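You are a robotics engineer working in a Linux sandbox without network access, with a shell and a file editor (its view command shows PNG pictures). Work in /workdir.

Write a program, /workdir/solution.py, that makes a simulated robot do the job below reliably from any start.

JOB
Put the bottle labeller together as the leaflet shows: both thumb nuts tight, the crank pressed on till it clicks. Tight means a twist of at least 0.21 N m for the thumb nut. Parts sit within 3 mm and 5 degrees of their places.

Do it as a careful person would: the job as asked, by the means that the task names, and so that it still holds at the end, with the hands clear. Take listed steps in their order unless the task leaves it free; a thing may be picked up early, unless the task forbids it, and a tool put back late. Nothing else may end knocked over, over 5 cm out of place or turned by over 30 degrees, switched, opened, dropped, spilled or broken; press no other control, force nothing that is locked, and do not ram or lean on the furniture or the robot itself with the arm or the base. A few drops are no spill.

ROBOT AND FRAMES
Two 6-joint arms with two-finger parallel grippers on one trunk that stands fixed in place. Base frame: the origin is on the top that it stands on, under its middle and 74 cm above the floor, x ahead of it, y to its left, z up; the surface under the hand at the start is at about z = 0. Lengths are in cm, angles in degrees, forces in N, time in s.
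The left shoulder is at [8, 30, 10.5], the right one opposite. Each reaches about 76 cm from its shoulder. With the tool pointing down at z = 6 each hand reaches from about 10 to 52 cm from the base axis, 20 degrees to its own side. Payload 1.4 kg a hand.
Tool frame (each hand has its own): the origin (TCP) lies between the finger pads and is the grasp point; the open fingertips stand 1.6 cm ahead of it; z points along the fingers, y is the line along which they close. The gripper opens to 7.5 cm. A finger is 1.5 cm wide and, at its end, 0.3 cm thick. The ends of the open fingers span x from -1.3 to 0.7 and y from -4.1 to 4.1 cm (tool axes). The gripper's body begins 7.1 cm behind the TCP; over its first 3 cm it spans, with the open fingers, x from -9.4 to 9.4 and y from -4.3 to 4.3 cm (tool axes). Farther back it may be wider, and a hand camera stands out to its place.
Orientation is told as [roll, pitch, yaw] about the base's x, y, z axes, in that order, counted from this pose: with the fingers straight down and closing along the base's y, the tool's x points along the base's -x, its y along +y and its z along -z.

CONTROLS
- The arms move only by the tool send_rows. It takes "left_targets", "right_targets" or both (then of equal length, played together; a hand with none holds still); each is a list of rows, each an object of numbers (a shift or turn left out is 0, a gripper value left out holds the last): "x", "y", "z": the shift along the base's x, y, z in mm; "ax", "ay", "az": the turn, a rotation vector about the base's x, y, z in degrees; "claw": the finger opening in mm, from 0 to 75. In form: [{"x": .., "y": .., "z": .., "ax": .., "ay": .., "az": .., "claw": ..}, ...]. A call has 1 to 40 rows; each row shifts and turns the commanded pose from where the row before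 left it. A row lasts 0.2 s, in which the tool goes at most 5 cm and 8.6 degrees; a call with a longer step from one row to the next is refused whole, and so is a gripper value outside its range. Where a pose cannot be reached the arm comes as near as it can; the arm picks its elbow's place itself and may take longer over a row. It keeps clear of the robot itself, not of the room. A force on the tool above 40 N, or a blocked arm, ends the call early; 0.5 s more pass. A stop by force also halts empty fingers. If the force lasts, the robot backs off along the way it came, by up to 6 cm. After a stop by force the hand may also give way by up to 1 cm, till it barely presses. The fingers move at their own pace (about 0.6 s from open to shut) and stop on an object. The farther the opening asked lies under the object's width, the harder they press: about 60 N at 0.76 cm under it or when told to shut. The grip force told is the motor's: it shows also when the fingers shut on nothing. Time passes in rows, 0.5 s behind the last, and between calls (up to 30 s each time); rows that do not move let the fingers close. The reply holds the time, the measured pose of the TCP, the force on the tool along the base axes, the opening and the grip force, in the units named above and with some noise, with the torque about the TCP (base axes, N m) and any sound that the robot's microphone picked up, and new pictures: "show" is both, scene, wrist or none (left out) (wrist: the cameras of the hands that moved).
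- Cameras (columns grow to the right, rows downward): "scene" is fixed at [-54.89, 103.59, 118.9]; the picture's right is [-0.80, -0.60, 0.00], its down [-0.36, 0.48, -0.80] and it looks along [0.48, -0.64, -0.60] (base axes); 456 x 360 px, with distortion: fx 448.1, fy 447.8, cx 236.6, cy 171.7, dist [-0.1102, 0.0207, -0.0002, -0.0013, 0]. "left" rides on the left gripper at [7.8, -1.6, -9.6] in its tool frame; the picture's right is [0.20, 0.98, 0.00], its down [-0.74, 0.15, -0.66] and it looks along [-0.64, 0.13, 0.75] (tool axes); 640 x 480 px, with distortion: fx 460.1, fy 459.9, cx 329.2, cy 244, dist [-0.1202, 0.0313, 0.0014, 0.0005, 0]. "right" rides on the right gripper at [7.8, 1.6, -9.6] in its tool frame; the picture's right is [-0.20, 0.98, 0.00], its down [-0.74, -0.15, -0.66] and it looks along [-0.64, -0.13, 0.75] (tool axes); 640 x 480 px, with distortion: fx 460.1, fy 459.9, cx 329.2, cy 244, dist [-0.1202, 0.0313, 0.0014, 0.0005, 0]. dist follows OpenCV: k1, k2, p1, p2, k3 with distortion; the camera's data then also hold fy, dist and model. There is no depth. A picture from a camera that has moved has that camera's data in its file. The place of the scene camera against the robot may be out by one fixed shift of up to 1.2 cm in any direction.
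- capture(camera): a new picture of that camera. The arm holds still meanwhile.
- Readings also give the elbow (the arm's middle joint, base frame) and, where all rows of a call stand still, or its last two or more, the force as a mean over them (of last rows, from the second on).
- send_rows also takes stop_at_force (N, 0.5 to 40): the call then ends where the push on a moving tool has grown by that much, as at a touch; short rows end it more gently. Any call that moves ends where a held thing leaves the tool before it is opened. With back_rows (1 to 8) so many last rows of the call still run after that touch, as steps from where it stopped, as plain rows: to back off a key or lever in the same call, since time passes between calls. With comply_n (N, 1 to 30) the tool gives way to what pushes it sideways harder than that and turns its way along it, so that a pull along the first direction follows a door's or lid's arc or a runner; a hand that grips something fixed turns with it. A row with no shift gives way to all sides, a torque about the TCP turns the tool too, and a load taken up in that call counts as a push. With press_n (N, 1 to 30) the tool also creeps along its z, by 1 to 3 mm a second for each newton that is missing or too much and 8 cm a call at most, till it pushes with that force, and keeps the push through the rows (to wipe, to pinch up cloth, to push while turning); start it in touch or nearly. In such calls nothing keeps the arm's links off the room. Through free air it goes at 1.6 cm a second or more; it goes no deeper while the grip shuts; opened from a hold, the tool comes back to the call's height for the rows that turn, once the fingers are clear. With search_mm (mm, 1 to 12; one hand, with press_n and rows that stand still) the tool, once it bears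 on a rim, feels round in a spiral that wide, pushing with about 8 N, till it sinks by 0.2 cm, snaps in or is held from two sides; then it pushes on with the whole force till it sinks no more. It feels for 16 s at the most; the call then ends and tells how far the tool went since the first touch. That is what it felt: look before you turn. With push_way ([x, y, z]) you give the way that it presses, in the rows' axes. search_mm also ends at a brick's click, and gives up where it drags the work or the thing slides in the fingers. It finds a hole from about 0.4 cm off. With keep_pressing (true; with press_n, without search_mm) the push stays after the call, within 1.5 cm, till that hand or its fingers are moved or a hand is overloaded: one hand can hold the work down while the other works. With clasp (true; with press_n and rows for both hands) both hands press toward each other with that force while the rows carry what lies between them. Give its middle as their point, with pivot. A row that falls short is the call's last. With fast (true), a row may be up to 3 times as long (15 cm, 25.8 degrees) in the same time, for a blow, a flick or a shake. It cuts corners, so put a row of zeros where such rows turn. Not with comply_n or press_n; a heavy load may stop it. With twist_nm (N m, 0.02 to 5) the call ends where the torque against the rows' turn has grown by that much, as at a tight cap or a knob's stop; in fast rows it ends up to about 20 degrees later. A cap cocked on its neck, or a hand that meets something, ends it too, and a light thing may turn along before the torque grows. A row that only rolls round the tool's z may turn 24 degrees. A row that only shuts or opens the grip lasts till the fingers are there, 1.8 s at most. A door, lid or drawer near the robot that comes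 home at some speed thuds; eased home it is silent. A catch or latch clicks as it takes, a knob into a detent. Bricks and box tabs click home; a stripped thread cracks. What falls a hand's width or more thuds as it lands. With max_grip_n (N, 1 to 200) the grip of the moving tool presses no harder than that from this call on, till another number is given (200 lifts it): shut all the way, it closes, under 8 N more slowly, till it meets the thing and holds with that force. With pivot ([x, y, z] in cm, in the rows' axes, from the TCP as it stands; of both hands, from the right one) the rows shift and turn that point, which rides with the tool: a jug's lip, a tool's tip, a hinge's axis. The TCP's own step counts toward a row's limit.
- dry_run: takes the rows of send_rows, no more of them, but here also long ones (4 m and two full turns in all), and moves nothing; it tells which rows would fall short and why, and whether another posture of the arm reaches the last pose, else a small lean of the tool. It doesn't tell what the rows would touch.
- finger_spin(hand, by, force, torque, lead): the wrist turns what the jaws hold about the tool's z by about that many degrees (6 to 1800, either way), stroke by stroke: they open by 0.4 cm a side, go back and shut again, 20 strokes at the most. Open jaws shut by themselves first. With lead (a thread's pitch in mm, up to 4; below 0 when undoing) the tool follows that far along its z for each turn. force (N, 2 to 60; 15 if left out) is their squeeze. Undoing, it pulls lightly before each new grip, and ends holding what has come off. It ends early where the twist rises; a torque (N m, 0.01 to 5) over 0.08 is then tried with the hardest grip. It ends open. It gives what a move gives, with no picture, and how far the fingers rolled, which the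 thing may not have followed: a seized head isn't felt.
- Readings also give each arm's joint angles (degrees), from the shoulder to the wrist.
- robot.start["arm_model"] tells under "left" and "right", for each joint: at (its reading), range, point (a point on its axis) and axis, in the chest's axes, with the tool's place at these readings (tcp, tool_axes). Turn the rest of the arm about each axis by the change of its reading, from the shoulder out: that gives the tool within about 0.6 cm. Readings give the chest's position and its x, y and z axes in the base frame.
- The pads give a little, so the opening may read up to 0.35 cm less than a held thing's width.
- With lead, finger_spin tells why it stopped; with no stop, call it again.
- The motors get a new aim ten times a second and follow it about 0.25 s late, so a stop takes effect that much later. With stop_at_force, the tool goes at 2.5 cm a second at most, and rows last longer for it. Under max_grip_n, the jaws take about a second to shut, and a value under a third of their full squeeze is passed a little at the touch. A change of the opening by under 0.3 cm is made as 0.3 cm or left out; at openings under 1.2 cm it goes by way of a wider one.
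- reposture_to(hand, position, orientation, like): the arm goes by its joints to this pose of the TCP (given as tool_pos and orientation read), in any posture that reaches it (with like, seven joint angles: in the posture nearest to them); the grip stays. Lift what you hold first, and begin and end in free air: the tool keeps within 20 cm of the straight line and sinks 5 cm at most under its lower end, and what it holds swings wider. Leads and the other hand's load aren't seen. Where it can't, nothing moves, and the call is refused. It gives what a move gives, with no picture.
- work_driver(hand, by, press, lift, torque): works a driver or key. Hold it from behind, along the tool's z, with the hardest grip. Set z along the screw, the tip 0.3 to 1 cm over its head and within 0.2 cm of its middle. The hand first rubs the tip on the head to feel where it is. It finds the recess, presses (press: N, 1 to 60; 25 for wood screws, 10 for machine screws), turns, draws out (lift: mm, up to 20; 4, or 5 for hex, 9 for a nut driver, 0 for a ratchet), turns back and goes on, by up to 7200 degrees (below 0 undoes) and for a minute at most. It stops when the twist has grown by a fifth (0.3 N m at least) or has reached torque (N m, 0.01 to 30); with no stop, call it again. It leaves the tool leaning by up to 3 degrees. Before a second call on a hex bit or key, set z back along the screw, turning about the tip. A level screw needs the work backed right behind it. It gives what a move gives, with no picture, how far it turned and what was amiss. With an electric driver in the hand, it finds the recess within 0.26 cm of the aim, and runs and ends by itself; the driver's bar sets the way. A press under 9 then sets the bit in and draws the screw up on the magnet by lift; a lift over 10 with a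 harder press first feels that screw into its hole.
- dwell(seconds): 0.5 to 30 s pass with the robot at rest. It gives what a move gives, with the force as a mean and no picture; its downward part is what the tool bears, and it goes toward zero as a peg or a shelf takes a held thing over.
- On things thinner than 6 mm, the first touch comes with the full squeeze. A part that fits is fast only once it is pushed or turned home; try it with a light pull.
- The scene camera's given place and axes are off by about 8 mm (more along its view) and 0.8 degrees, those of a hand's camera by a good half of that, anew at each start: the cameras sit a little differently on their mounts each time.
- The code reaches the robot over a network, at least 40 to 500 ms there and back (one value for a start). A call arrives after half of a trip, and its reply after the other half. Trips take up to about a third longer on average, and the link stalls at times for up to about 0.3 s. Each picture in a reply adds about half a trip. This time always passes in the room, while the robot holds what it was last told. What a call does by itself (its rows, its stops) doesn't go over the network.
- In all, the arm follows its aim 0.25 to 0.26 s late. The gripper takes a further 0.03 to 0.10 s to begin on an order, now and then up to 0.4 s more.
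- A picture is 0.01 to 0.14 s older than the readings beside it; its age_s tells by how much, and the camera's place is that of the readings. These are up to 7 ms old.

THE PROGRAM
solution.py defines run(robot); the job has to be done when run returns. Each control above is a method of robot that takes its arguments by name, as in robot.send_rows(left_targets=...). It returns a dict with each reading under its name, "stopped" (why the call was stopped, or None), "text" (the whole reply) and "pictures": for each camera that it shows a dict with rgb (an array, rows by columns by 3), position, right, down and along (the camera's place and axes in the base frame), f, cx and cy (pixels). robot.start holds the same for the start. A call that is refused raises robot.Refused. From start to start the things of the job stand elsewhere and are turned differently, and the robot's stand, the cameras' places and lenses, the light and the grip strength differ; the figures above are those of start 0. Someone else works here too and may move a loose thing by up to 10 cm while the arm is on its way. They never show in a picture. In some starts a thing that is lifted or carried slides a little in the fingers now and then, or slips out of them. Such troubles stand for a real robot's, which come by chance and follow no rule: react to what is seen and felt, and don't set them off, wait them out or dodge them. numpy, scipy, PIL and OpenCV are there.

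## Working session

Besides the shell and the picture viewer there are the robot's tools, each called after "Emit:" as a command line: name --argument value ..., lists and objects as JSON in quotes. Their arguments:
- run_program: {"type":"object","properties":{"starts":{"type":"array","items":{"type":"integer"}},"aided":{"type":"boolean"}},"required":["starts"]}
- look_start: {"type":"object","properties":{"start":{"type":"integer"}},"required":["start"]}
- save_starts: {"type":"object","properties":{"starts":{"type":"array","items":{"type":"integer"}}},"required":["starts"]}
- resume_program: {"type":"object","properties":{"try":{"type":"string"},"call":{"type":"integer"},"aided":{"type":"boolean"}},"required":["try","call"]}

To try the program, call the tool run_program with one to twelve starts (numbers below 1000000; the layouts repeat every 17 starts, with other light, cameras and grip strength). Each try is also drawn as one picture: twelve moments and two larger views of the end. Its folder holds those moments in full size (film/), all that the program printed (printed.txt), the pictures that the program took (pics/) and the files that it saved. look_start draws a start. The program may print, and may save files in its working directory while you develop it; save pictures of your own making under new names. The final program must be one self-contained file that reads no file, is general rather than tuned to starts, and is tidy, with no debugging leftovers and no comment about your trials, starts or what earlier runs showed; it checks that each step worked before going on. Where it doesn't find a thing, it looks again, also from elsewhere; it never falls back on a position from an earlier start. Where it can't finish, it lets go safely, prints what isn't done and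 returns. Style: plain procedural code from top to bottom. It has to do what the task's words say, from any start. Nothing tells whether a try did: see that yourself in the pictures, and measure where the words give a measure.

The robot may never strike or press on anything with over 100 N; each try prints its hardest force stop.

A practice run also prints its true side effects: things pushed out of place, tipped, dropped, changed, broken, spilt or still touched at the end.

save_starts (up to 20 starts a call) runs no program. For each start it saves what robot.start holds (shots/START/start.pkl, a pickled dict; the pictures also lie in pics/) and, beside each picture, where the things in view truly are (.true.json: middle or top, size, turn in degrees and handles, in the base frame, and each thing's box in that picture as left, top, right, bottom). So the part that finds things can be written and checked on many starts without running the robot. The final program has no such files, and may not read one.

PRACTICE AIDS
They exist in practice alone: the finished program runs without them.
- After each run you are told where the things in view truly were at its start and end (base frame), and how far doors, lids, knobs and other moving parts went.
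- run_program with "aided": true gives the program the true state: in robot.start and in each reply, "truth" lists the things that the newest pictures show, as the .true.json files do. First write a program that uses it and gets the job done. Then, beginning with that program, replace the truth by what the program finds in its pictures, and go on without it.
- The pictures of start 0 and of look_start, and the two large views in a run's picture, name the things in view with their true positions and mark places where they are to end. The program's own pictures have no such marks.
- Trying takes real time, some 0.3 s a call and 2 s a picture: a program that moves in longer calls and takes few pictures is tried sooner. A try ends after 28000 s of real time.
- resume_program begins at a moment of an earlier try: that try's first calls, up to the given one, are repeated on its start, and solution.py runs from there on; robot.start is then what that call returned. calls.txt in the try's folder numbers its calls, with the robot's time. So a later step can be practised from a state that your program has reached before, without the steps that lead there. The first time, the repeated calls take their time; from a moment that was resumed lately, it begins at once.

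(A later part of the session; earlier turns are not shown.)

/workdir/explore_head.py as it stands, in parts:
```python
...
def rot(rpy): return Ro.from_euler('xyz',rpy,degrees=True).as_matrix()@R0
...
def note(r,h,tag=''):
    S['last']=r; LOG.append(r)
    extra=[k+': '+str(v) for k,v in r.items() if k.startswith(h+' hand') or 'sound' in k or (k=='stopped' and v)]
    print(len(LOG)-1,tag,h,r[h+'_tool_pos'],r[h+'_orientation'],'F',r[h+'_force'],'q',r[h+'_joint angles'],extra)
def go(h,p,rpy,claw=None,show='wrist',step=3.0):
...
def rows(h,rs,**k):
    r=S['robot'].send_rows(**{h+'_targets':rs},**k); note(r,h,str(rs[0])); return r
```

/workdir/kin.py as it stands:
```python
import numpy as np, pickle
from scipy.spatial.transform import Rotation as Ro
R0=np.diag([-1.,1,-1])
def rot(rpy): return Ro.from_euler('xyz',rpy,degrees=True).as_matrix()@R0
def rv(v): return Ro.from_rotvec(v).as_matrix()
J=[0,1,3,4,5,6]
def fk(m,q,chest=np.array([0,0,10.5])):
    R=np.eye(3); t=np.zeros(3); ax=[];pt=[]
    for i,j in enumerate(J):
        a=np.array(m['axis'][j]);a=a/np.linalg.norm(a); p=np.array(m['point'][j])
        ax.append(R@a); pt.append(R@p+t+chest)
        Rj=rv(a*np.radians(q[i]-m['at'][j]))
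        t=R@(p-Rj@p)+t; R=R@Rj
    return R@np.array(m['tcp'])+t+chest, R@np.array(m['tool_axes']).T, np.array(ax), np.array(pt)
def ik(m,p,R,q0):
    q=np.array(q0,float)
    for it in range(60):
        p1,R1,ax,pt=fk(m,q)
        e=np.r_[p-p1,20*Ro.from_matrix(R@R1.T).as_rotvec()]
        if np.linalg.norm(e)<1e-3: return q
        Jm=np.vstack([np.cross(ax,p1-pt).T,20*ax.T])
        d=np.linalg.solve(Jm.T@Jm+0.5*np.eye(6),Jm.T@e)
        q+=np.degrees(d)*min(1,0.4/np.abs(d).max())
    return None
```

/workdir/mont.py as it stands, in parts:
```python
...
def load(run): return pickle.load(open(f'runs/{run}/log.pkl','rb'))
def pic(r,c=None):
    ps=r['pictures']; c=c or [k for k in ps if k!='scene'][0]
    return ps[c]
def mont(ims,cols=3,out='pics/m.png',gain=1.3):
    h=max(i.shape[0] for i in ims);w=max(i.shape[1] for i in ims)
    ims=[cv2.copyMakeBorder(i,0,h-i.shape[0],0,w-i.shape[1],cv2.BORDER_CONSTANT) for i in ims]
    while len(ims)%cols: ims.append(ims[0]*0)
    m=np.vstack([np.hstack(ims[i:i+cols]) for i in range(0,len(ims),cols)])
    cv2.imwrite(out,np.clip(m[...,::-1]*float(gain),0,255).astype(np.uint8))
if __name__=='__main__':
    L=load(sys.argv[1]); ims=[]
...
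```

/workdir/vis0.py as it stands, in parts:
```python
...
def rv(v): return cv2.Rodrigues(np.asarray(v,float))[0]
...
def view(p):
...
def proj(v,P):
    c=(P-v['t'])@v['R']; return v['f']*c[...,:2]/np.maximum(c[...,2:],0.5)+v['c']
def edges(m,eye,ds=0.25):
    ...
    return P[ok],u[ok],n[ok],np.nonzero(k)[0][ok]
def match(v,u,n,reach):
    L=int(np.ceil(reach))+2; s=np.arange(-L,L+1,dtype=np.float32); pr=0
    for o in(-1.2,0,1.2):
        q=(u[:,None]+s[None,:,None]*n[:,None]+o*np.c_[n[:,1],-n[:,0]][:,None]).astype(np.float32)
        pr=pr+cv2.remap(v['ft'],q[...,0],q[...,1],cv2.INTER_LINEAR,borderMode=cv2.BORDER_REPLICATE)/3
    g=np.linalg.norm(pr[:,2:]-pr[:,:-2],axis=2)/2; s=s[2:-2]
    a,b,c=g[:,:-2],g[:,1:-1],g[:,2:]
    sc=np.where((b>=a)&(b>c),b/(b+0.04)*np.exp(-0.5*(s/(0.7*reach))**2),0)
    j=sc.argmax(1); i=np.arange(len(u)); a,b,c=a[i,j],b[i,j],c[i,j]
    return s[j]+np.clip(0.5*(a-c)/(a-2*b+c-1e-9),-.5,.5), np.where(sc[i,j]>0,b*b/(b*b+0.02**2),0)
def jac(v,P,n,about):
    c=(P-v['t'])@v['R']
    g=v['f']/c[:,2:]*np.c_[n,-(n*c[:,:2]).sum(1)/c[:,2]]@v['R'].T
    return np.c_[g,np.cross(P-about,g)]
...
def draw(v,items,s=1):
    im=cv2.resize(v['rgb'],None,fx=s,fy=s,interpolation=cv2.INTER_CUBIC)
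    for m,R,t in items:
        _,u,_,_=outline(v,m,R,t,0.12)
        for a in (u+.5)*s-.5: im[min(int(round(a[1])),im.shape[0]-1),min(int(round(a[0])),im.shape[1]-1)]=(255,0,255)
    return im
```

```bash
cd /workdir; cat > t2.py <<'E'
from vis0 import *; from mont import *; from kin import rot
from scipy.ndimage import gaussian_filter1d
for run in('005_start0','005_start9','005_start5','005_start15'):
    L=load(run); rows={}
    for i in range(31,35):
        r=L[i]; v=view(pic(r)); R=rot(r['right_orientation']); Rc=R.T@v['R']; tc=R.T@(v['t']-r['right_tool_pos']); w=r['right_gripper_width']
        g=v['rgb'].astype(np.float32).mean(2)
        th=np.percentile(g[330:400,:],8)*1.9
        for ang in np.r_[np.arange(32,42,0.5),np.arange(42,70,2.)]:
            a=np.radians(ang); ys=np.linspace(-1.2,0.8,3000)
            D=np.c_[np.full(3000,-np.sin(a)),ys,np.full(3000,np.cos(a))]@Rc
            u=(v['f']*D[:,:2]/D[:,2:]+v['c']).astype(np.float32)
            pr=cv2.remap(g,u[None,:,0],u[None,:,1],cv2.INTER_LINEAR,borderMode=cv2.BORDER_REPLICATE)[0]
            m=pr<th; d=np.diff(np.r_[0,m,0].astype(int)); st=np.nonzero(d>0)[0]; en=np.nonzero(d<0)[0]
            k=np.sort(np.argsort(st-en)[:2])
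            if len(k)<2: continue
            gr=np.abs(np.gradient(gaussian_filter1d(pr,3))); e=[]
            for j in (st[k[0]],en[k[0]],st[k[1]],en[k[1]]):
                if j<12 or j>2985 or not v['ok'][int(np.clip(u[j,1],0,H-1)),int(np.clip(u[j,0],0,W-1))]: e.append(np.nan)
                else: e.append(ys[j-8+gr[j-8:j+9].argmax()])
            rows.setdefault(ang,[]).append((w,e))
    print(run,np.round(tc,2))
    for ang,l in rows.items():
        if len(l)<3: continue
        w=np.array([a for a,_ in l]); E=np.array([b for _,b in l]); out=''
        for k,s in enumerate((-1,-1,1,1)):
            o=np.isfinite(E[:,k])
            if o.sum()<2: out+=' (       -         )'; continue
            c,rs=np.polyfit(s*w[o]/2,E[o,k],1,full=True)[:2]; Z=1/c[0]; a=np.radians(ang)
            if len(rs) and rs[0]>2e-5: out+=' (       ?         )'; continue
            out+=' (%5.2f %5.2f %5.2f)'%(tc[0]-Z*np.sin(a),s*(tc[1]+c[1]*Z),tc[2]+Z*np.cos(a))
        if run in('005_start0','005_start9') or ang<38: print(ang,len(l),out)
E
python3 t2.py
```

```text
005_start0 [ 7.81  1.58 -9.61]
34.0 4  ( 0.57  0.14  1.12) ( 0.83 -0.27  0.74) ( 0.45  0.15  1.29) ( 0.58  0.47  1.11)
34.5 4  ( 0.59  0.17  0.90) ( 0.44 -0.19  1.10) ( 0.31  0.15  1.30) ( 0.55  0.51  0.94)
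35.0 4  ( 0.59  0.20  0.70) ( 0.30 -0.18  1.11) ( 0.18  0.15  1.28) ( 0.57  0.55  0.73)
35.5 4  ( 0.56  0.25  0.55) ( 0.18 -0.19  1.09) ( 0.06  0.15  1.26) ( 0.57  0.58  0.54)
36.0 4  ( 0.56  0.28  0.36) ( 0.03 -0.19  1.09) (-0.06  0.15  1.22) ( 0.57  0.62  0.36)
36.5 4  ( 0.58  0.30  0.15) (-0.10 -0.20  1.08) (-0.20  0.14  1.21) ( 0.59  0.65  0.14)
37.0 4  ( 0.56  0.35  0.01) (-0.27 -0.18  1.12) (-0.31  0.14  1.17) ( 0.57  0.69 -0.00)
37.5 4  ( 0.56  0.38 -0.16) (-0.42 -0.18  1.12) (-0.42  0.14  1.11) ( 0.57  0.72 -0.18)
38.0 4  ( 0.56  0.40 -0.34) (-0.52 -0.19  1.04) (-0.50  0.14  1.03) ( 0.60  0.74 -0.38)
38.5 4  ( 0.56  0.43 -0.50) (-0.64 -0.17  1.01) (-0.61  0.14  0.97) ( 0.59  0.78 -0.54)
39.0 4  ( 0.56  0.46 -0.66) (-0.70 -0.18  0.90) (-0.67  0.14  0.86) ( 0.61  0.80 -0.72)
39.5 4  ( 0.59  0.47 -0.86) (-0.77 -0.18  0.79) (-0.80  0.15  0.83) ( 0.58  0.84 -0.84)
40.0 4  ( 0.59  0.50 -1.00) (-0.87 -0.18  0.74) (-0.88  0.15  0.75) ( 0.60  0.87 -1.02)
40.5 4  ( 0.56  0.54 -1.13) (-0.94 -0.18  0.63) (-0.96  0.16  0.66) ( 0.58  0.89 -1.15)
41.0 4  ( 0.58  0.56 -1.30) (-1.03 -0.18  0.55) (-1.05  0.16  0.58) ( 0.61  0.92 -1.33)
41.5 4  ( 0.58  0.59 -1.44) (-1.08 -0.19  0.44) (-1.14  0.16  0.50) ( 0.63  0.96 -1.50)
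42.0 4  ( 0.56  0.65 -1.56) (-1.17 -0.19  0.36) (-1.23  0.17  0.43) ( 0.64  1.00 -1.65)
44.0 4  ( 0.56  0.86 -2.11) (-1.49 -0.18  0.02) (-1.60  0.18  0.14) ( 0.67  1.23 -2.21)
46.0 4  ( 0.57  1.07 -2.62) (-1.82 -0.19 -0.32) (-1.90  0.19 -0.23) ( 0.65  1.45 -2.70)
48.0 4  ( 0.57  1.26 -3.10) (-2.13 -0.17 -0.66) (-2.25  0.22 -0.55) ( 0.81  1.62 -3.31)
50.0 4  ( 0.56  1.46 -3.52) (-2.44 -0.15 -1.01) (-2.53  0.25 -0.93) ( 0.69  1.83 -3.63)
52.0 4  ( 0.55  1.64 -3.94) (-2.74 -0.14 -1.37) (-2.83  0.27 -1.30) (       ?         )
54.0 4  ( 0.58  1.78 -4.36) (-3.04 -0.13 -1.72) (-3.15  0.30 -1.65) ( 0.66  2.19 -4.42)
56.0 4  (       ?         ) (       ?         ) (-3.44  0.32 -2.02) ( 0.68  2.35 -4.80)
58.0 4  (       ?         ) (       ?         ) (-3.78  0.35 -2.37) (       ?         )
60.0 4  ( 0.52  2.19 -5.40) (       ?         ) (-4.10  0.38 -2.73) ( 0.70  2.64 -5.50)
62.0 4  (       ?         ) (       ?         ) (-4.42  0.40 -3.11) (-2.12  3.87 -4.33)
64.0 4  (       ?         ) (-4.71 -0.03 -3.50) (-4.80  0.44 -3.46) ( 0.59  2.77 -6.09)
66.0 4  (       ?         ) (-4.99 -0.03 -3.91) (-5.07  0.46 -3.87) ( 0.67  2.73 -6.43)
68.0 4  (       -         ) ( 0.75 -3.61 -6.76) (-5.50  0.49 -4.23) ( 1.25  2.39 -6.96)
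005_start9 [ 7.81  1.65 -9.56]
34.5 4  ( 0.10  0.15  1.66) (-0.04 -0.12  1.85) ( 0.04  0.13  1.74) ( 0.01  0.43  1.78)
35.0 4  ( 0.11  0.18  1.44) (-0.11 -0.16  1.76) (-0.12  0.13  1.77) (-0.01  0.48  1.61)
35.5 4  ( 0.09  0.22  1.26) (-0.30 -0.14  1.81) (-0.28  0.13  1.78) (-0.01  0.52  1.40)
36.0 4  ( 0.09  0.26  1.06) (-0.45 -0.15  1.81) (-0.39  0.12  1.72) (-0.03  0.55  1.22)
36.5 4  ( 0.09  0.30  0.87) (-0.58 -0.16  1.78) (-0.50  0.11  1.66) ( 0.01  0.58  0.98)
37.0 4  ( 0.11  0.32  0.66) (-0.73 -0.16  1.77) (-0.65  0.11  1.66) (-0.00  0.62  0.81)
37.5 4  ( 0.11  0.35  0.47) (-0.89 -0.16  1.78) (-0.76  0.11  1.61) (-0.02  0.65  0.64)
38.0 4  ( 0.09  0.39  0.31) (-1.02 -0.15  1.74) (-0.88  0.11  1.56) (-0.04  0.69  0.48)
38.5 4  ( 0.07  0.44  0.17) (-1.12 -0.15  1.66) (-1.00  0.10  1.51) (-0.00  0.71  0.26)
39.0 4  ( 0.08  0.46 -0.02) (-1.22 -0.15  1.59) (-1.10  0.11  1.44) (-0.02  0.74  0.11)
39.5 4  ( 0.07  0.50 -0.17) (-1.31 -0.14  1.50) (-1.19  0.11  1.36) (-0.00  0.77 -0.08)
40.0 4  ( 0.08  0.53 -0.34) (-1.38 -0.15  1.39) (-1.27  0.11  1.26) (-0.02  0.80 -0.23)
40.5 4  ( 0.09  0.55 -0.52) (-1.50 -0.13  1.34) (-1.40  0.11  1.22) (-0.01  0.83 -0.41)
41.0 4  ( 0.07  0.59 -0.66) (-1.57 -0.14  1.23) (-1.49  0.11  1.14) ( 0.00  0.85 -0.58)
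41.5 4  ( 0.09  0.61 -0.83) (-1.67 -0.14  1.16) (-1.58  0.12  1.05) ( 0.01  0.88 -0.75)
42.0 4  ( 0.10  0.65 -1.00) (-1.70 -0.16  1.00) (-1.64  0.12  0.94) ( 0.01  0.92 -0.89)
44.0 4  ( 0.09  0.90 -1.56) (-2.03 -0.15  0.63) (-2.06  0.13  0.66) (-0.00  1.15 -1.47)
46.0 4  ( 0.09  1.13 -2.10) (-2.41 -0.13  0.31) (-2.47  0.15  0.37) (       ?         )
48.0 4  ( 0.09  1.34 -2.61) (-2.72 -0.11 -0.08) (-2.81  0.17  0.00) (       ?         )
50.0 4  ( 0.09  1.54 -3.08) (-3.03 -0.10 -0.46) (-3.14  0.18 -0.37) ( 0.01  1.78 -3.01)
52.0 4  ( 0.09  1.73 -3.53) (-3.35 -0.07 -0.84) (-3.45  0.20 -0.76) (       ?         )
54.0 4  ( 0.10  1.90 -3.96) (-3.70 -0.04 -1.20) (-3.82  0.23 -1.11) (-0.01  2.15 -3.88)
56.0 4  ( 0.08  2.07 -4.35) (       ?         ) (       ?         ) (-0.01  2.32 -4.29)
58.0 4  (       ?         ) (       ?         ) (-4.47  0.27 -1.89) (-0.16  2.54 -4.58)
60.0 4  (-0.06  2.33 -5.01) (-4.75  0.04 -2.31) (       ?         ) (       -         )
62.0 4  (-0.06  2.34 -5.37) (       ?         ) (       ?         ) (       -         )
64.0 4  (-0.04  2.32 -5.73) (-5.48  0.09 -3.08) (-5.58  0.34 -3.03) (-0.03  2.65 -5.74)
66.0 4  (       ?         ) (       ?         ) (       ?         ) (       -         )
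68.0 4  (       -         ) (       ?         ) (       ?         ) (       -         )
005_start5 [ 7.8   1.62 -9.6 ]
34.5 4  ( 0.28 -0.06  1.33) (       ?         ) (       ?         ) ( 0.41  0.63  1.15)
35.0 4  ( 0.26 -0.01  1.16) ( 0.04 -0.31  1.47) ( 0.13  0.36  1.34) ( 0.35  0.69  1.03)
35.5 4  ( 0.26  0.03  0.96) (-0.07 -0.33  1.42) ( 0.00  0.36  1.32) ( 0.35  0.73  0.83)
36.0 4  ( 0.28  0.05  0.75) (-0.19 -0.35  1.38) (-0.11  0.36  1.28) ( 0.36  0.76  0.63)
36.5 4  ( 0.26  0.09  0.57) (-0.34 -0.35  1.39) (-0.24  0.35  1.26) ( 0.36  0.79  0.45)
37.0 4  ( 0.27  0.12  0.38) (-0.49 -0.34  1.39) (-0.39  0.35  1.26) ( 0.34  0.83  0.29)
37.5 4  ( 0.28  0.15  0.19) (-0.63 -0.35  1.38) (-0.55  0.35  1.27) ( 0.34  0.86  0.11)
005_start15 [ 7.86  1.64 -9.55]
32.0 4  ( 0.59  0.11  2.09) (       ?         ) ( 0.20  0.17  2.71) ( 0.33  0.53  2.49)
32.5 4  ( 0.58  0.15  1.88) (       ?         ) ( 0.10  0.17  2.63) ( 0.33  0.57  2.27)
33.0 4  ( 0.57  0.19  1.67) (-0.13 -0.20  2.76) (-0.06  0.16  2.65) ( 0.31  0.61  2.07)
33.5 4  ( 0.57  0.23  1.46) (-0.30 -0.19  2.78) (-0.19  0.16  2.62) ( 0.33  0.64  1.82)
34.0 4  ( 0.57  0.28  1.26) (-0.46 -0.18  2.79) (-0.30  0.16  2.55) ( 0.28  0.69  1.68)
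34.5 4  ( 0.57  0.31  1.06) (-0.61 -0.18  2.77) (       ?         ) ( 0.28  0.73  1.48)
35.0 4  ( 0.58  0.33  0.84) (-0.70 -0.19  2.68) (       ?         ) ( 0.31  0.76  1.23)
35.5 4  ( 0.56  0.38  0.68) (-0.81 -0.18  2.60) (-0.69  0.16  2.43) ( 0.29  0.79  1.06)
36.0 4  ( 0.56  0.41  0.49) (-0.89 -0.18  2.49) (-0.80  0.15  2.37) ( 0.30  0.82  0.86)
36.5 4  ( 0.54  0.46  0.34) (-0.96 -0.18  2.37) (-0.91  0.15  2.30) ( 0.30  0.86  0.67)
37.0 4  ( 0.57  0.48  0.13) (-1.07 -0.17  2.30) (-1.00  0.15  2.21) ( 0.30  0.89  0.47)
37.5 4  ( 0.61  0.50 -0.10) (-1.18 -0.16  2.23) (-1.17  0.16  2.22) ( 0.31  0.92  0.29)
```

```bash
cd /workdir; cat > vis1.py <<'E'
from vis0 import *
import vis0
from scipy.spatial import ConvexHull
from kin import rot
FRONT=np.array([(0.68,0.29,1.56),(0.68,0.78,-1.1),(0.68,2.42,-5.05)])
BACK=np.array([(0.55,0,1.6),(-0.25,0,1.58),(-0.5,0,1.42),(-1.45,0,0.48),(-3.0,0.06,-1.28),(-4.65,0.2,-3.08)])
def hull(pts):
    return np.unique(np.round(ConvexHull(pts).equations,5),axis=0)
TIP=hull([(0.68,0,1.6),(0.68,.29,1.6),(-.3,0,1.6),(-.3,.29,1.6),(0.68,0,-1.1),(0.68,.78,-1.1),(-2.9,0,-1.1),(-2.9,.78,-1.1)])
ROOT=hull([(0.68,0,-1.1),(0.68,.78,-1.1),(-2.9,0,-1.1),(-2.9,.78,-1.1),(0.68,2.65,-5.5),(-6.8,2.65,-5.5),(0.68,2.65,-7.2),(-8.2,2.65,-7.2),(0.68,.3,-7.2),(-8.2,.3,-7.2)])
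BODY=hull([(x,y,z) for x in(-9.4,1.0) for y in(-6,6) for z in(-6.3,-10)])
def behind(eq,P,eye,grow):
    a=P@eq[:,:3].T+eq[:,3]-grow; b=(eye-P)@eq[:,:3].T+1e-9; s=-a/b
    return np.maximum(np.where(b<0,s,0).max(1),0)<np.minimum(np.where(b>0,s,1).min(1),1)
def finger_hidden(v,P,grow=0.08):
    Rc,tc=v['mount']; Q=((P-v['t'])@v['R'])@Rc.T+tc; out=behind(BODY,Q,tc,grow)
    for s in(-1,1):
        m=np.array([1,s,1]); o=np.array([0,v['w']/2,0])
        out|=behind(TIP,Q*m-o,tc*m-o,grow)|behind(ROOT,Q*m-o,tc*m-o,grow)
    return out
def hview(r,h,mount=None):
    v=view(r['pictures'][h]); R=rot(r[h+'_orientation']); v['w']=r[h+'_gripper_width']; v['hand']=h
    v['mount']=mount or (R.T@v['R'],R.T@(v['t']-r[h+'_tool_pos'])); v['q']=np.array(r[h+'_joint angles'])[[0,1,3,4,5,6]]
    return v
def finger_pts(w):
    P=[];T=[]
    for s in(-1,1):
        for pl in(FRONT,BACK):
            pl=(pl+(0,w/2,0))*(1,s,1)
            for a,b in zip(pl[:-1],pl[1:]):
                n=max(2,int(np.linalg.norm(b-a)/0.1)); P.append(a+(np.arange(n)[:,None]+.5)/n*(b-a)); T.append(np.tile(b-a,(n,1)))
    return np.vstack(P),np.vstack(T)
def fit_mount(vs):
    R0,t0=vs[0]['mount']; R,t=R0,t0
    for re in(40,30,20,12,8,5,3,2,2):
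        Js=[];ds=[];ws=[]
        for v in vs:
            c=dict(v,R=R,t=t); P,T=finger_pts(v['w']); u=proj(c,P); d=proj(c,P+.01*T)-u
            n=np.c_[-d[:,1],d[:,0]]/np.linalg.norm(d,axis=1)[:,None]
            k=(u[:,0]>40)&(u[:,0]<W-40)&(u[:,1]<H-40)
            d,w=match(c,u[k],n[k],re,0.25); Js.append(-jac(c,P[k],n[k],t)); ds.append(d); ws.append(w)
        Jm=np.vstack(Js);d=np.concatenate(ds);w=np.concatenate(ws)/len(vs)/10; x=np.zeros(6)
        e=np.r_[t-t0,Ro.from_matrix(R@R0.T).as_rotvec()]; Lm=np.diag(np.repeat(1/np.array([0.5,0.005])**2,3))
        for it in range(8):
            ww=w/(1+((d-Jm@x)/(0.3*re))**2)**2/(0.25*re)**2
            x=np.linalg.solve(Jm.T@(Jm*ww[:,None])+Lm,Jm.T@(ww*d)-Lm@e)
        R=rv(x[3:])@R; t=t+x[:3]
    r=d-Jm@x
    return (R,t),np.mean(np.abs(r)<1),np.median(np.abs(r))
_old=vis0.outline
def outline(v,m,R,t,ds=0.25):
    P,u,n,i=_old(v,m,R,t,ds); k=~finger_hidden(v,P); return P[k],u[k],n[k],i[k]
vis0.outline=outline
E
sed -i 's/def match(v,u,n,reach):/def match(v,u,n,reach,soft=0.04):/; s/b\/(b+0.04)/b\/(b+soft)/' vis0.py
cat > t3.py <<'E'
from vis1 import *; from mont import *
D={'left':[],'right':[]}
for s in range(17):
    st=pickle.load(open(f'shots/{s}/start.pkl','rb'))
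    for h in('left','right'):
        v=hview(st,h); (R,t),a,b=fit_mount([v]); R0,t0=v['mount']
        e=np.r_[t-t0,Ro.from_matrix(R@R0.T).as_rotvec(degrees=True)]; D[h].append(e)
        print(s,h,np.round(e,2),round(a,2),round(b,2),end=' | ')
    print()
for h in D: print(np.round(np.median(D[h],0),2),np.round(np.std(D[h],0),2))
for run in('005_start0','005_start9','005_start5','005_start15'):
    L=load(run)
    for idx in([31],[34],[31,32,33,34],[5,6,7,8]):
        vs=[hview(L[i],'right') for i in idx]; (R,t),a,b=fit_mount(vs); R0,t0=vs[0]['mount']
        print(run,idx,np.round(np.r_[t-t0,Ro.from_matrix(R@R0.T).as_rotvec(degrees=True)],2),round(a,2),round(b,2))
E
python3 t3.py
```

```text
0 left [ 0.03  0.16 -0.02 -0.15  0.24  0.03] 0.93 0.22 | 0 right [ 0.04 -0.21  0.35 -0.3   0.18  0.15] 0.8 0.18 | 
1 left [-0.14 -0.18  0.14 -0.03  0.36  0.05] 0.93 0.16 | 1 right [-0.43 -0.41  1.22  0.18  0.19 -0.05] 0.84 0.28 | 
2 left [ 0.16  0.05  0.33  0.03 -0.07 -0.08] 0.9 0.15 | 2 right [ 0.17 -0.07  0.11  0.09  0.02  0.  ] 0.86 0.21 | 
3 left [ 0.16 -0.73 -0.9  -0.24  0.19  0.1 ] 0.94 0.17 | 3 right [-0.43  0.18  0.36  0.08 -0.02 -0.09] 0.88 0.3 | 
4 left [-0.08 -0.02  0.29  0.09  0.06 -0.03] 0.9 0.14 | 4 right [ 0.09  0.63  0.3   0.14  0.37 -0.11] 0.91 0.23 | 
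5 left [ 0.35  0.09  0.08  0.19  0.04 -0.1 ] 0.94 0.16 | 5 right [ 0.35 -0.37  0.2  -0.07  0.3   0.08] 0.92 0.22 | 
6 left [-0.19  0.06 -0.2   0.24  0.3  -0.08] 0.98 0.17 | 6 right [-0.52  0.07  0.25  0.15  0.25 -0.07] 0.98 0.19 | 
7 left [-0.02 -0.32  0.52 -0.26  0.1   0.09] 0.92 0.19 | 7 right [ 0.47  0.17  0.13 -0.18 -0.17  0.04] 0.88 0.27 | 
8 left [ 0.08 -0.23  0.73  0.07  0.54  0.02] 0.94 0.2 | 8 right [ 0.21 -0.31  0.29  0.12  0.1   0.03] 0.92 0.2 | 
9 left [-0.16 -0.29  0.56  0.32  0.07 -0.14] 0.97 0.14 | 9 right [ 0.57 -0.05 -0.14  0.3   0.07  0.01] 0.88 0.22 | 
10 left [-0.05  0.08  0.84 -0.17  0.09  0.02] 0.93 0.18 | 10 right [ 0.23 -0.01  0.25  0.4   0.21 -0.15] 0.89 0.28 | 
11 left [-0.61  0.22  0.6   0.31 -0.21 -0.23] 0.93 0.19 | 11 right [-0.01 -0.17  0.82 -0.01  0.22  0.04] 0.82 0.24 | 
12 left [ 0.14 -0.07  0.51 -0.25  0.1   0.08] 0.9 0.21 | 12 right [-0.39 -0.12 -0.32  0.14  0.03 -0.09] 0.88 0.23 | 
13 left [-0.18  0.19  0.71  0.11  0.06  0.01] 0.97 0.23 | 13 right [-0.16  0.52 -0.01 -0.16  0.03  0.05] 0.96 0.22 | 
14 left [ 0.68 -0.65 -0.59 -0.46  0.26  0.2 ] 0.94 0.18 | 14 right [-0.07  0.32  0.1   0.09 -0.02  0.01] 0.92 0.27 | 
15 left [ 0.21 -0.24  0.27 -0.3  -0.06  0.06] 0.89 0.15 | 15 right [ 0.25 -0.08 -1.04  0.5  -0.01 -0.18] 0.85 0.19 | 
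16 left [-0.43  0.33  0.4  -0.25  0.28  0.13] 0.93 0.17 | 16 right [-0.43  0.05  0.67  0.02 -0.17  0.02] 0.89 0.3 | 
[-0.02 -0.02  0.33 -0.03  0.1   0.02] [0.29 0.29 0.46 0.23 0.17 0.1 ]
[ 0.04 -0.05  0.25  0.09  0.07  0.01] [0.33 0.28 0.47 0.2  0.15 0.08]
005_start0 [31] [ 0.04 -0.22  0.36 -0.31  0.23  0.23] 0.82 0.2
005_start0 [34] [ 0.1  -0.22  0.31 -0.39  0.16  0.06] 0.79 0.18
005_start0 [31, 32, 33, 34] [ 0.05 -0.22  0.38 -0.29  0.17  0.17] 0.78 0.25
005_start0 [5, 6, 7, 8] [ 0.04 -0.25  0.38 -0.3   0.18  0.18] 0.8 0.26
005_start9 [31] [ 0.57 -0.04 -0.16  0.27  0.06 -0.02] 0.93 0.14
005_start9 [34] [ 0.61 -0.09 -0.15  0.25  0.07  0.02] 0.82 0.16
005_start9 [31, 32, 33, 34] [ 0.56 -0.04 -0.14  0.27  0.08  0.02] 0.92 0.17
005_start9 [5, 6, 7, 8] [ 0.58 -0.09 -0.15  0.27  0.06 -0.  ] 0.93 0.19
005_start5 [31] [ 0.3  -0.38  0.2  -0.03  0.29  0.07] 0.89 0.2
005_start5 [34] [ 0.35 -0.37  0.24 -0.06  0.18 -0.  ] 0.84 0.18
005_start5 [31, 32, 33, 34] [ 0.3  -0.37  0.22  0.01  0.26  0.12] 0.87 0.25
005_start5 [5, 6, 7, 8] [ 0.3  -0.34  0.26  0.03  0.34  0.04] 0.88 0.28
005_start15 [31] [ 0.28 -0.1  -1.05  0.48  0.   -0.19] 0.93 0.16
005_start15 [34] [ 0.03 -0.19 -0.67  0.08  0.01 -0.15] 0.76 0.25
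005_start15 [31, 32, 33, 34] [ 0.29 -0.17 -1.06  0.33  0.01 -0.38] 0.93 0.26
005_start15 [5, 6, 7, 8] [ 0.27 -0.12 -1.08  0.47 -0.   -0.2 ] 0.89 0.18
```

```bash
cd /workdir; cat > t4.py <<'E'
from vis1 import *; from mont import *
import pickle
P0=dict(hx=8,hy=12.6,h=1.2,sx0=-.5,sx1=4.9,sy0=-11.9,sy1=-10.1,sz=2.8,ox0=.1,ox1=4.3,oy0=-11.3,oy1=-10.7,wx=3.6,wy=-4.5,wa=.5,wz=6.8,wr=.4,wt=8,
 px=-5,p1=.4,p2=-3.2,p3=-6.8,p4=-10.4,pr=.4,pz=7.3,qr=.7,qz=6.4,qt=8.8,tr=.4,ax=1.8,ay=7.2,ar=.6,az=8,at=9.5)
def deck(p):
    g=type('o',(),p)
    return dict(box=[(-g.hx,g.hx,-g.hy,g.hy,0,g.h),(g.sx0,g.sx1,g.sy0,g.sy1,g.h,g.sz),(g.wx-g.wa,g.wx+g.wa,g.wy-g.wa,g.wy+g.wa,g.h,g.wz)],slot=[(g.ox0,g.ox1,g.oy0,g.oy1,g.sz)],
      cyl=[(g.px,g.p1,g.pr,g.h,g.pz),(g.px,g.p2,g.pr,g.h,g.pz),(g.px,g.p4,g.pr,g.h,g.pz),(g.px,g.p3,g.qr,g.h,g.qz),(g.px,g.p3,g.tr,g.qz,g.qt),(g.ax,g.ay,g.ar,g.h,g.az),(g.ax,g.ay,g.tr,g.az,g.at),(g.wx,g.wy,g.wr,g.wz,g.wt)])
def shape_ba(items,make,p,reaches,fixed=(),sig=0.3,ds=0.25,prior=(1,0.05)):
    keys=[k for k in p if k not in fixed]; p0=dict(p)
    for re in reaches:
        m=make(p); A=np.diag(np.full(len(keys),1/sig**2)); b=np.array([(p0[k]-p[k])/sig**2 for k in keys]); sc=[]
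        for it in items:
            v=it['v']; it['R'],it['t'],s=fit(v,m,it['R'],it['t'],(re,re),ds,prior); R,t=it['R'],it['t']; sc.append(s)
            P,u,n,idx=outline(v,m,R,t,ds); d,w=match(v,u,n,re); Jp=jac(v,P,n,P.mean(0)); eye=(v['t']-t)@R; Q=edges(m,eye,ds)[0]; Js=[]
            for k in keys:
                for e in(1e-4,-1e-4):
                    Q2=edges(make({**p,k:p[k]+e}),eye,ds)[0]
                    if Q2.shape==Q.shape: break
                Js.append((Jp[:,:3]*((Q2-Q)[idx]@R.T/e)).sum(1) if Q2.shape==Q.shape else 0*d)
            Js=np.array(Js).T; w=w/(1+(d/(0.35*re))**2)**2
            Hp=np.linalg.inv(Jp.T@(Jp*w[:,None])+np.eye(6)); B=Js.T@(Jp*w[:,None])
            A+=Js.T@(Js*w[:,None])-B@Hp@B.T; b+=Js.T@(w*d)-B@Hp@(Jp.T@(w*d))
        x=np.linalg.solve(A,b); p={**p,**{k:p[k]+x[i] for i,k in enumerate(keys)}}
        print(re,round(np.mean(sc),3),round(np.abs(x).max(),3))
    return p
def coarse(v,m,R,t,rad=40):
    g=np.sqrt(sum(cv2.Sobel(v['ft'],cv2.CV_32F,*o)**2 for o in((1,0),(0,1))).sum(2))/8
    gx=cv2.Sobel(v['ft'][...,0],cv2.CV_32F,1,0)/8; gy=cv2.Sobel(v['ft'][...,0],cv2.CV_32F,0,1)/8
    k=1/(gx*gx+gy*gy+.02**2); A=cv2.GaussianBlur((gx*gx-gy*gy)*k,(0,0),2); B=cv2.GaussianBlur(2*gx*gy*k,(0,0),2)
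    P,u,n,_=outline(v,m,R,t); best=(-1e9,)
    o=np.stack(np.meshgrid(np.arange(-rad,rad+1,2),np.arange(-rad,rad+1,2)),-1).reshape(-1,2)
    q=(u[None]+o[:,None]).astype(np.float32)
    s=(cv2.remap(A,q[...,0],q[...,1],1)*(n[:,0]**2-n[:,1]**2)+cv2.remap(B,q[...,0],q[...,1],1)*2*n[:,0]*n[:,1]).mean(1)
    d=o[s.argmax()]; z=((P-v['t'])@v['R'])[:,2].mean()
    return t+v['R']@np.r_[d*z/v['f'],0]
if __name__=='__main__':
    items=[]
    for run,y in(('005_start0',-15),('005_start9',-15),('005_start5',-20),('005_start15',-15)):
        L=load(run); mount=fit_mount([hview(L[31],'right')])[0]
        for i in range(2,29):
            v=hview(L[i],'right',mount); R=rot(L[i]['right_orientation']); v['R']=R@mount[0]; v['t']=R@mount[1]+L[i]['right_tool_pos']
            m=deck({k:x+1e-3 for k,x in P0.items()}); t0=np.array([34.5,y,0]); t=coarse(v,m,np.eye(3),t0); R,t,s=fit(v,m,np.eye(3),t,(10,8,5,3,3))
            items.append(dict(v=v,R=R,t=t,s=s,run=run,i=i,t0=t0))
    print(np.round([it['s'] for it in items],2))
    p=shape_ba(items,deck,{k:x+(1e-3*np.random.rand() if k not in('hx','hy') else 0) for k,x in P0.items()},(6,5,4,4,3,3,2,2),fixed=('hx','hy','at'))
    print({k:round(float(x),2) for k,x in p.items()})
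    pickle.dump((p,[{**it,'v':{k:x for k,x in it['v'].items() if k not in('rgb','ft','ok')}} for it in items]),open('ba.pkl','wb'))
    mont([draw(it['v'],[(deck(p),it['R'],it['t'])],2)[:700,100:1100] for it in (items[0],items[35],items[60],items[95])],2)
E
time python3 t4.py
```

```text
[0.63 0.61 0.64 0.63 0.63 0.6  0.59 0.6  0.62 0.61 0.59 0.67 0.59 0.61
 0.6  0.64 0.58 0.53 0.67 0.62 0.62 0.61 0.63 0.62 0.59 0.57 0.59 0.65
 0.6  0.64 0.66 0.38 0.63 0.6  0.62 0.64 0.63 0.6  0.67 0.62 0.61 0.63
 0.67 0.6  0.56 0.42 0.64 0.62 0.65 0.64 0.64 0.62 0.43 0.62 0.57 0.35
 0.42 0.6  0.62 0.56 0.52 0.58 0.61 0.34 0.59 0.6  0.54 0.6  0.28 0.62
 0.38 0.36 0.66 0.6  0.63 0.61 0.61 0.56 0.65 0.5  0.58 0.67 0.62 0.65
 0.66 0.68 0.6  0.59 0.62 0.63 0.61 0.61 0.64 0.6  0.64 0.61 0.66 0.6
 0.57 0.71 0.64 0.64 0.67 0.64 0.65 0.63 0.6  0.61]
6 0.582 0.155
5 0.638 0.087
4 0.664 0.11
4 0.674 0.046
3 0.683 0.035
3 0.687 0.034
2 0.687 0.021
2 0.687 0.018
{'hx': 8.0, 'hy': 12.6, 'h': 1.12, 'sx0': -0.64, 'sx1': 4.71, 'sy0': -11.91, 'sy1': -10.17, 'sz': 2.56, 'ox0': -0.04, 'ox1': 4.1, 'oy0': -11.35, 'oy1': -10.73, 'wx': 3.55, 'wy': -4.52, 'wa': 0.47, 'wz': 6.61, 'wr': 0.44, 'wt': 7.71, 'px': -5.01, 'p1': 0.41, 'p2': -3.2, 'p3': -6.82, 'p4': -10.44, 'pr': 0.39, 'pz': 7.42, 'qr': 0.69, 'qz': 6.42, 'qt': 8.52, 'tr': 0.39, 'ax': 1.82, 'ay': 7.24, 'ar': 0.59, 'az': 7.77, 'at': 9.5}
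real	1m21.821s
user	1m21.430s
sys	0m1.508s
```

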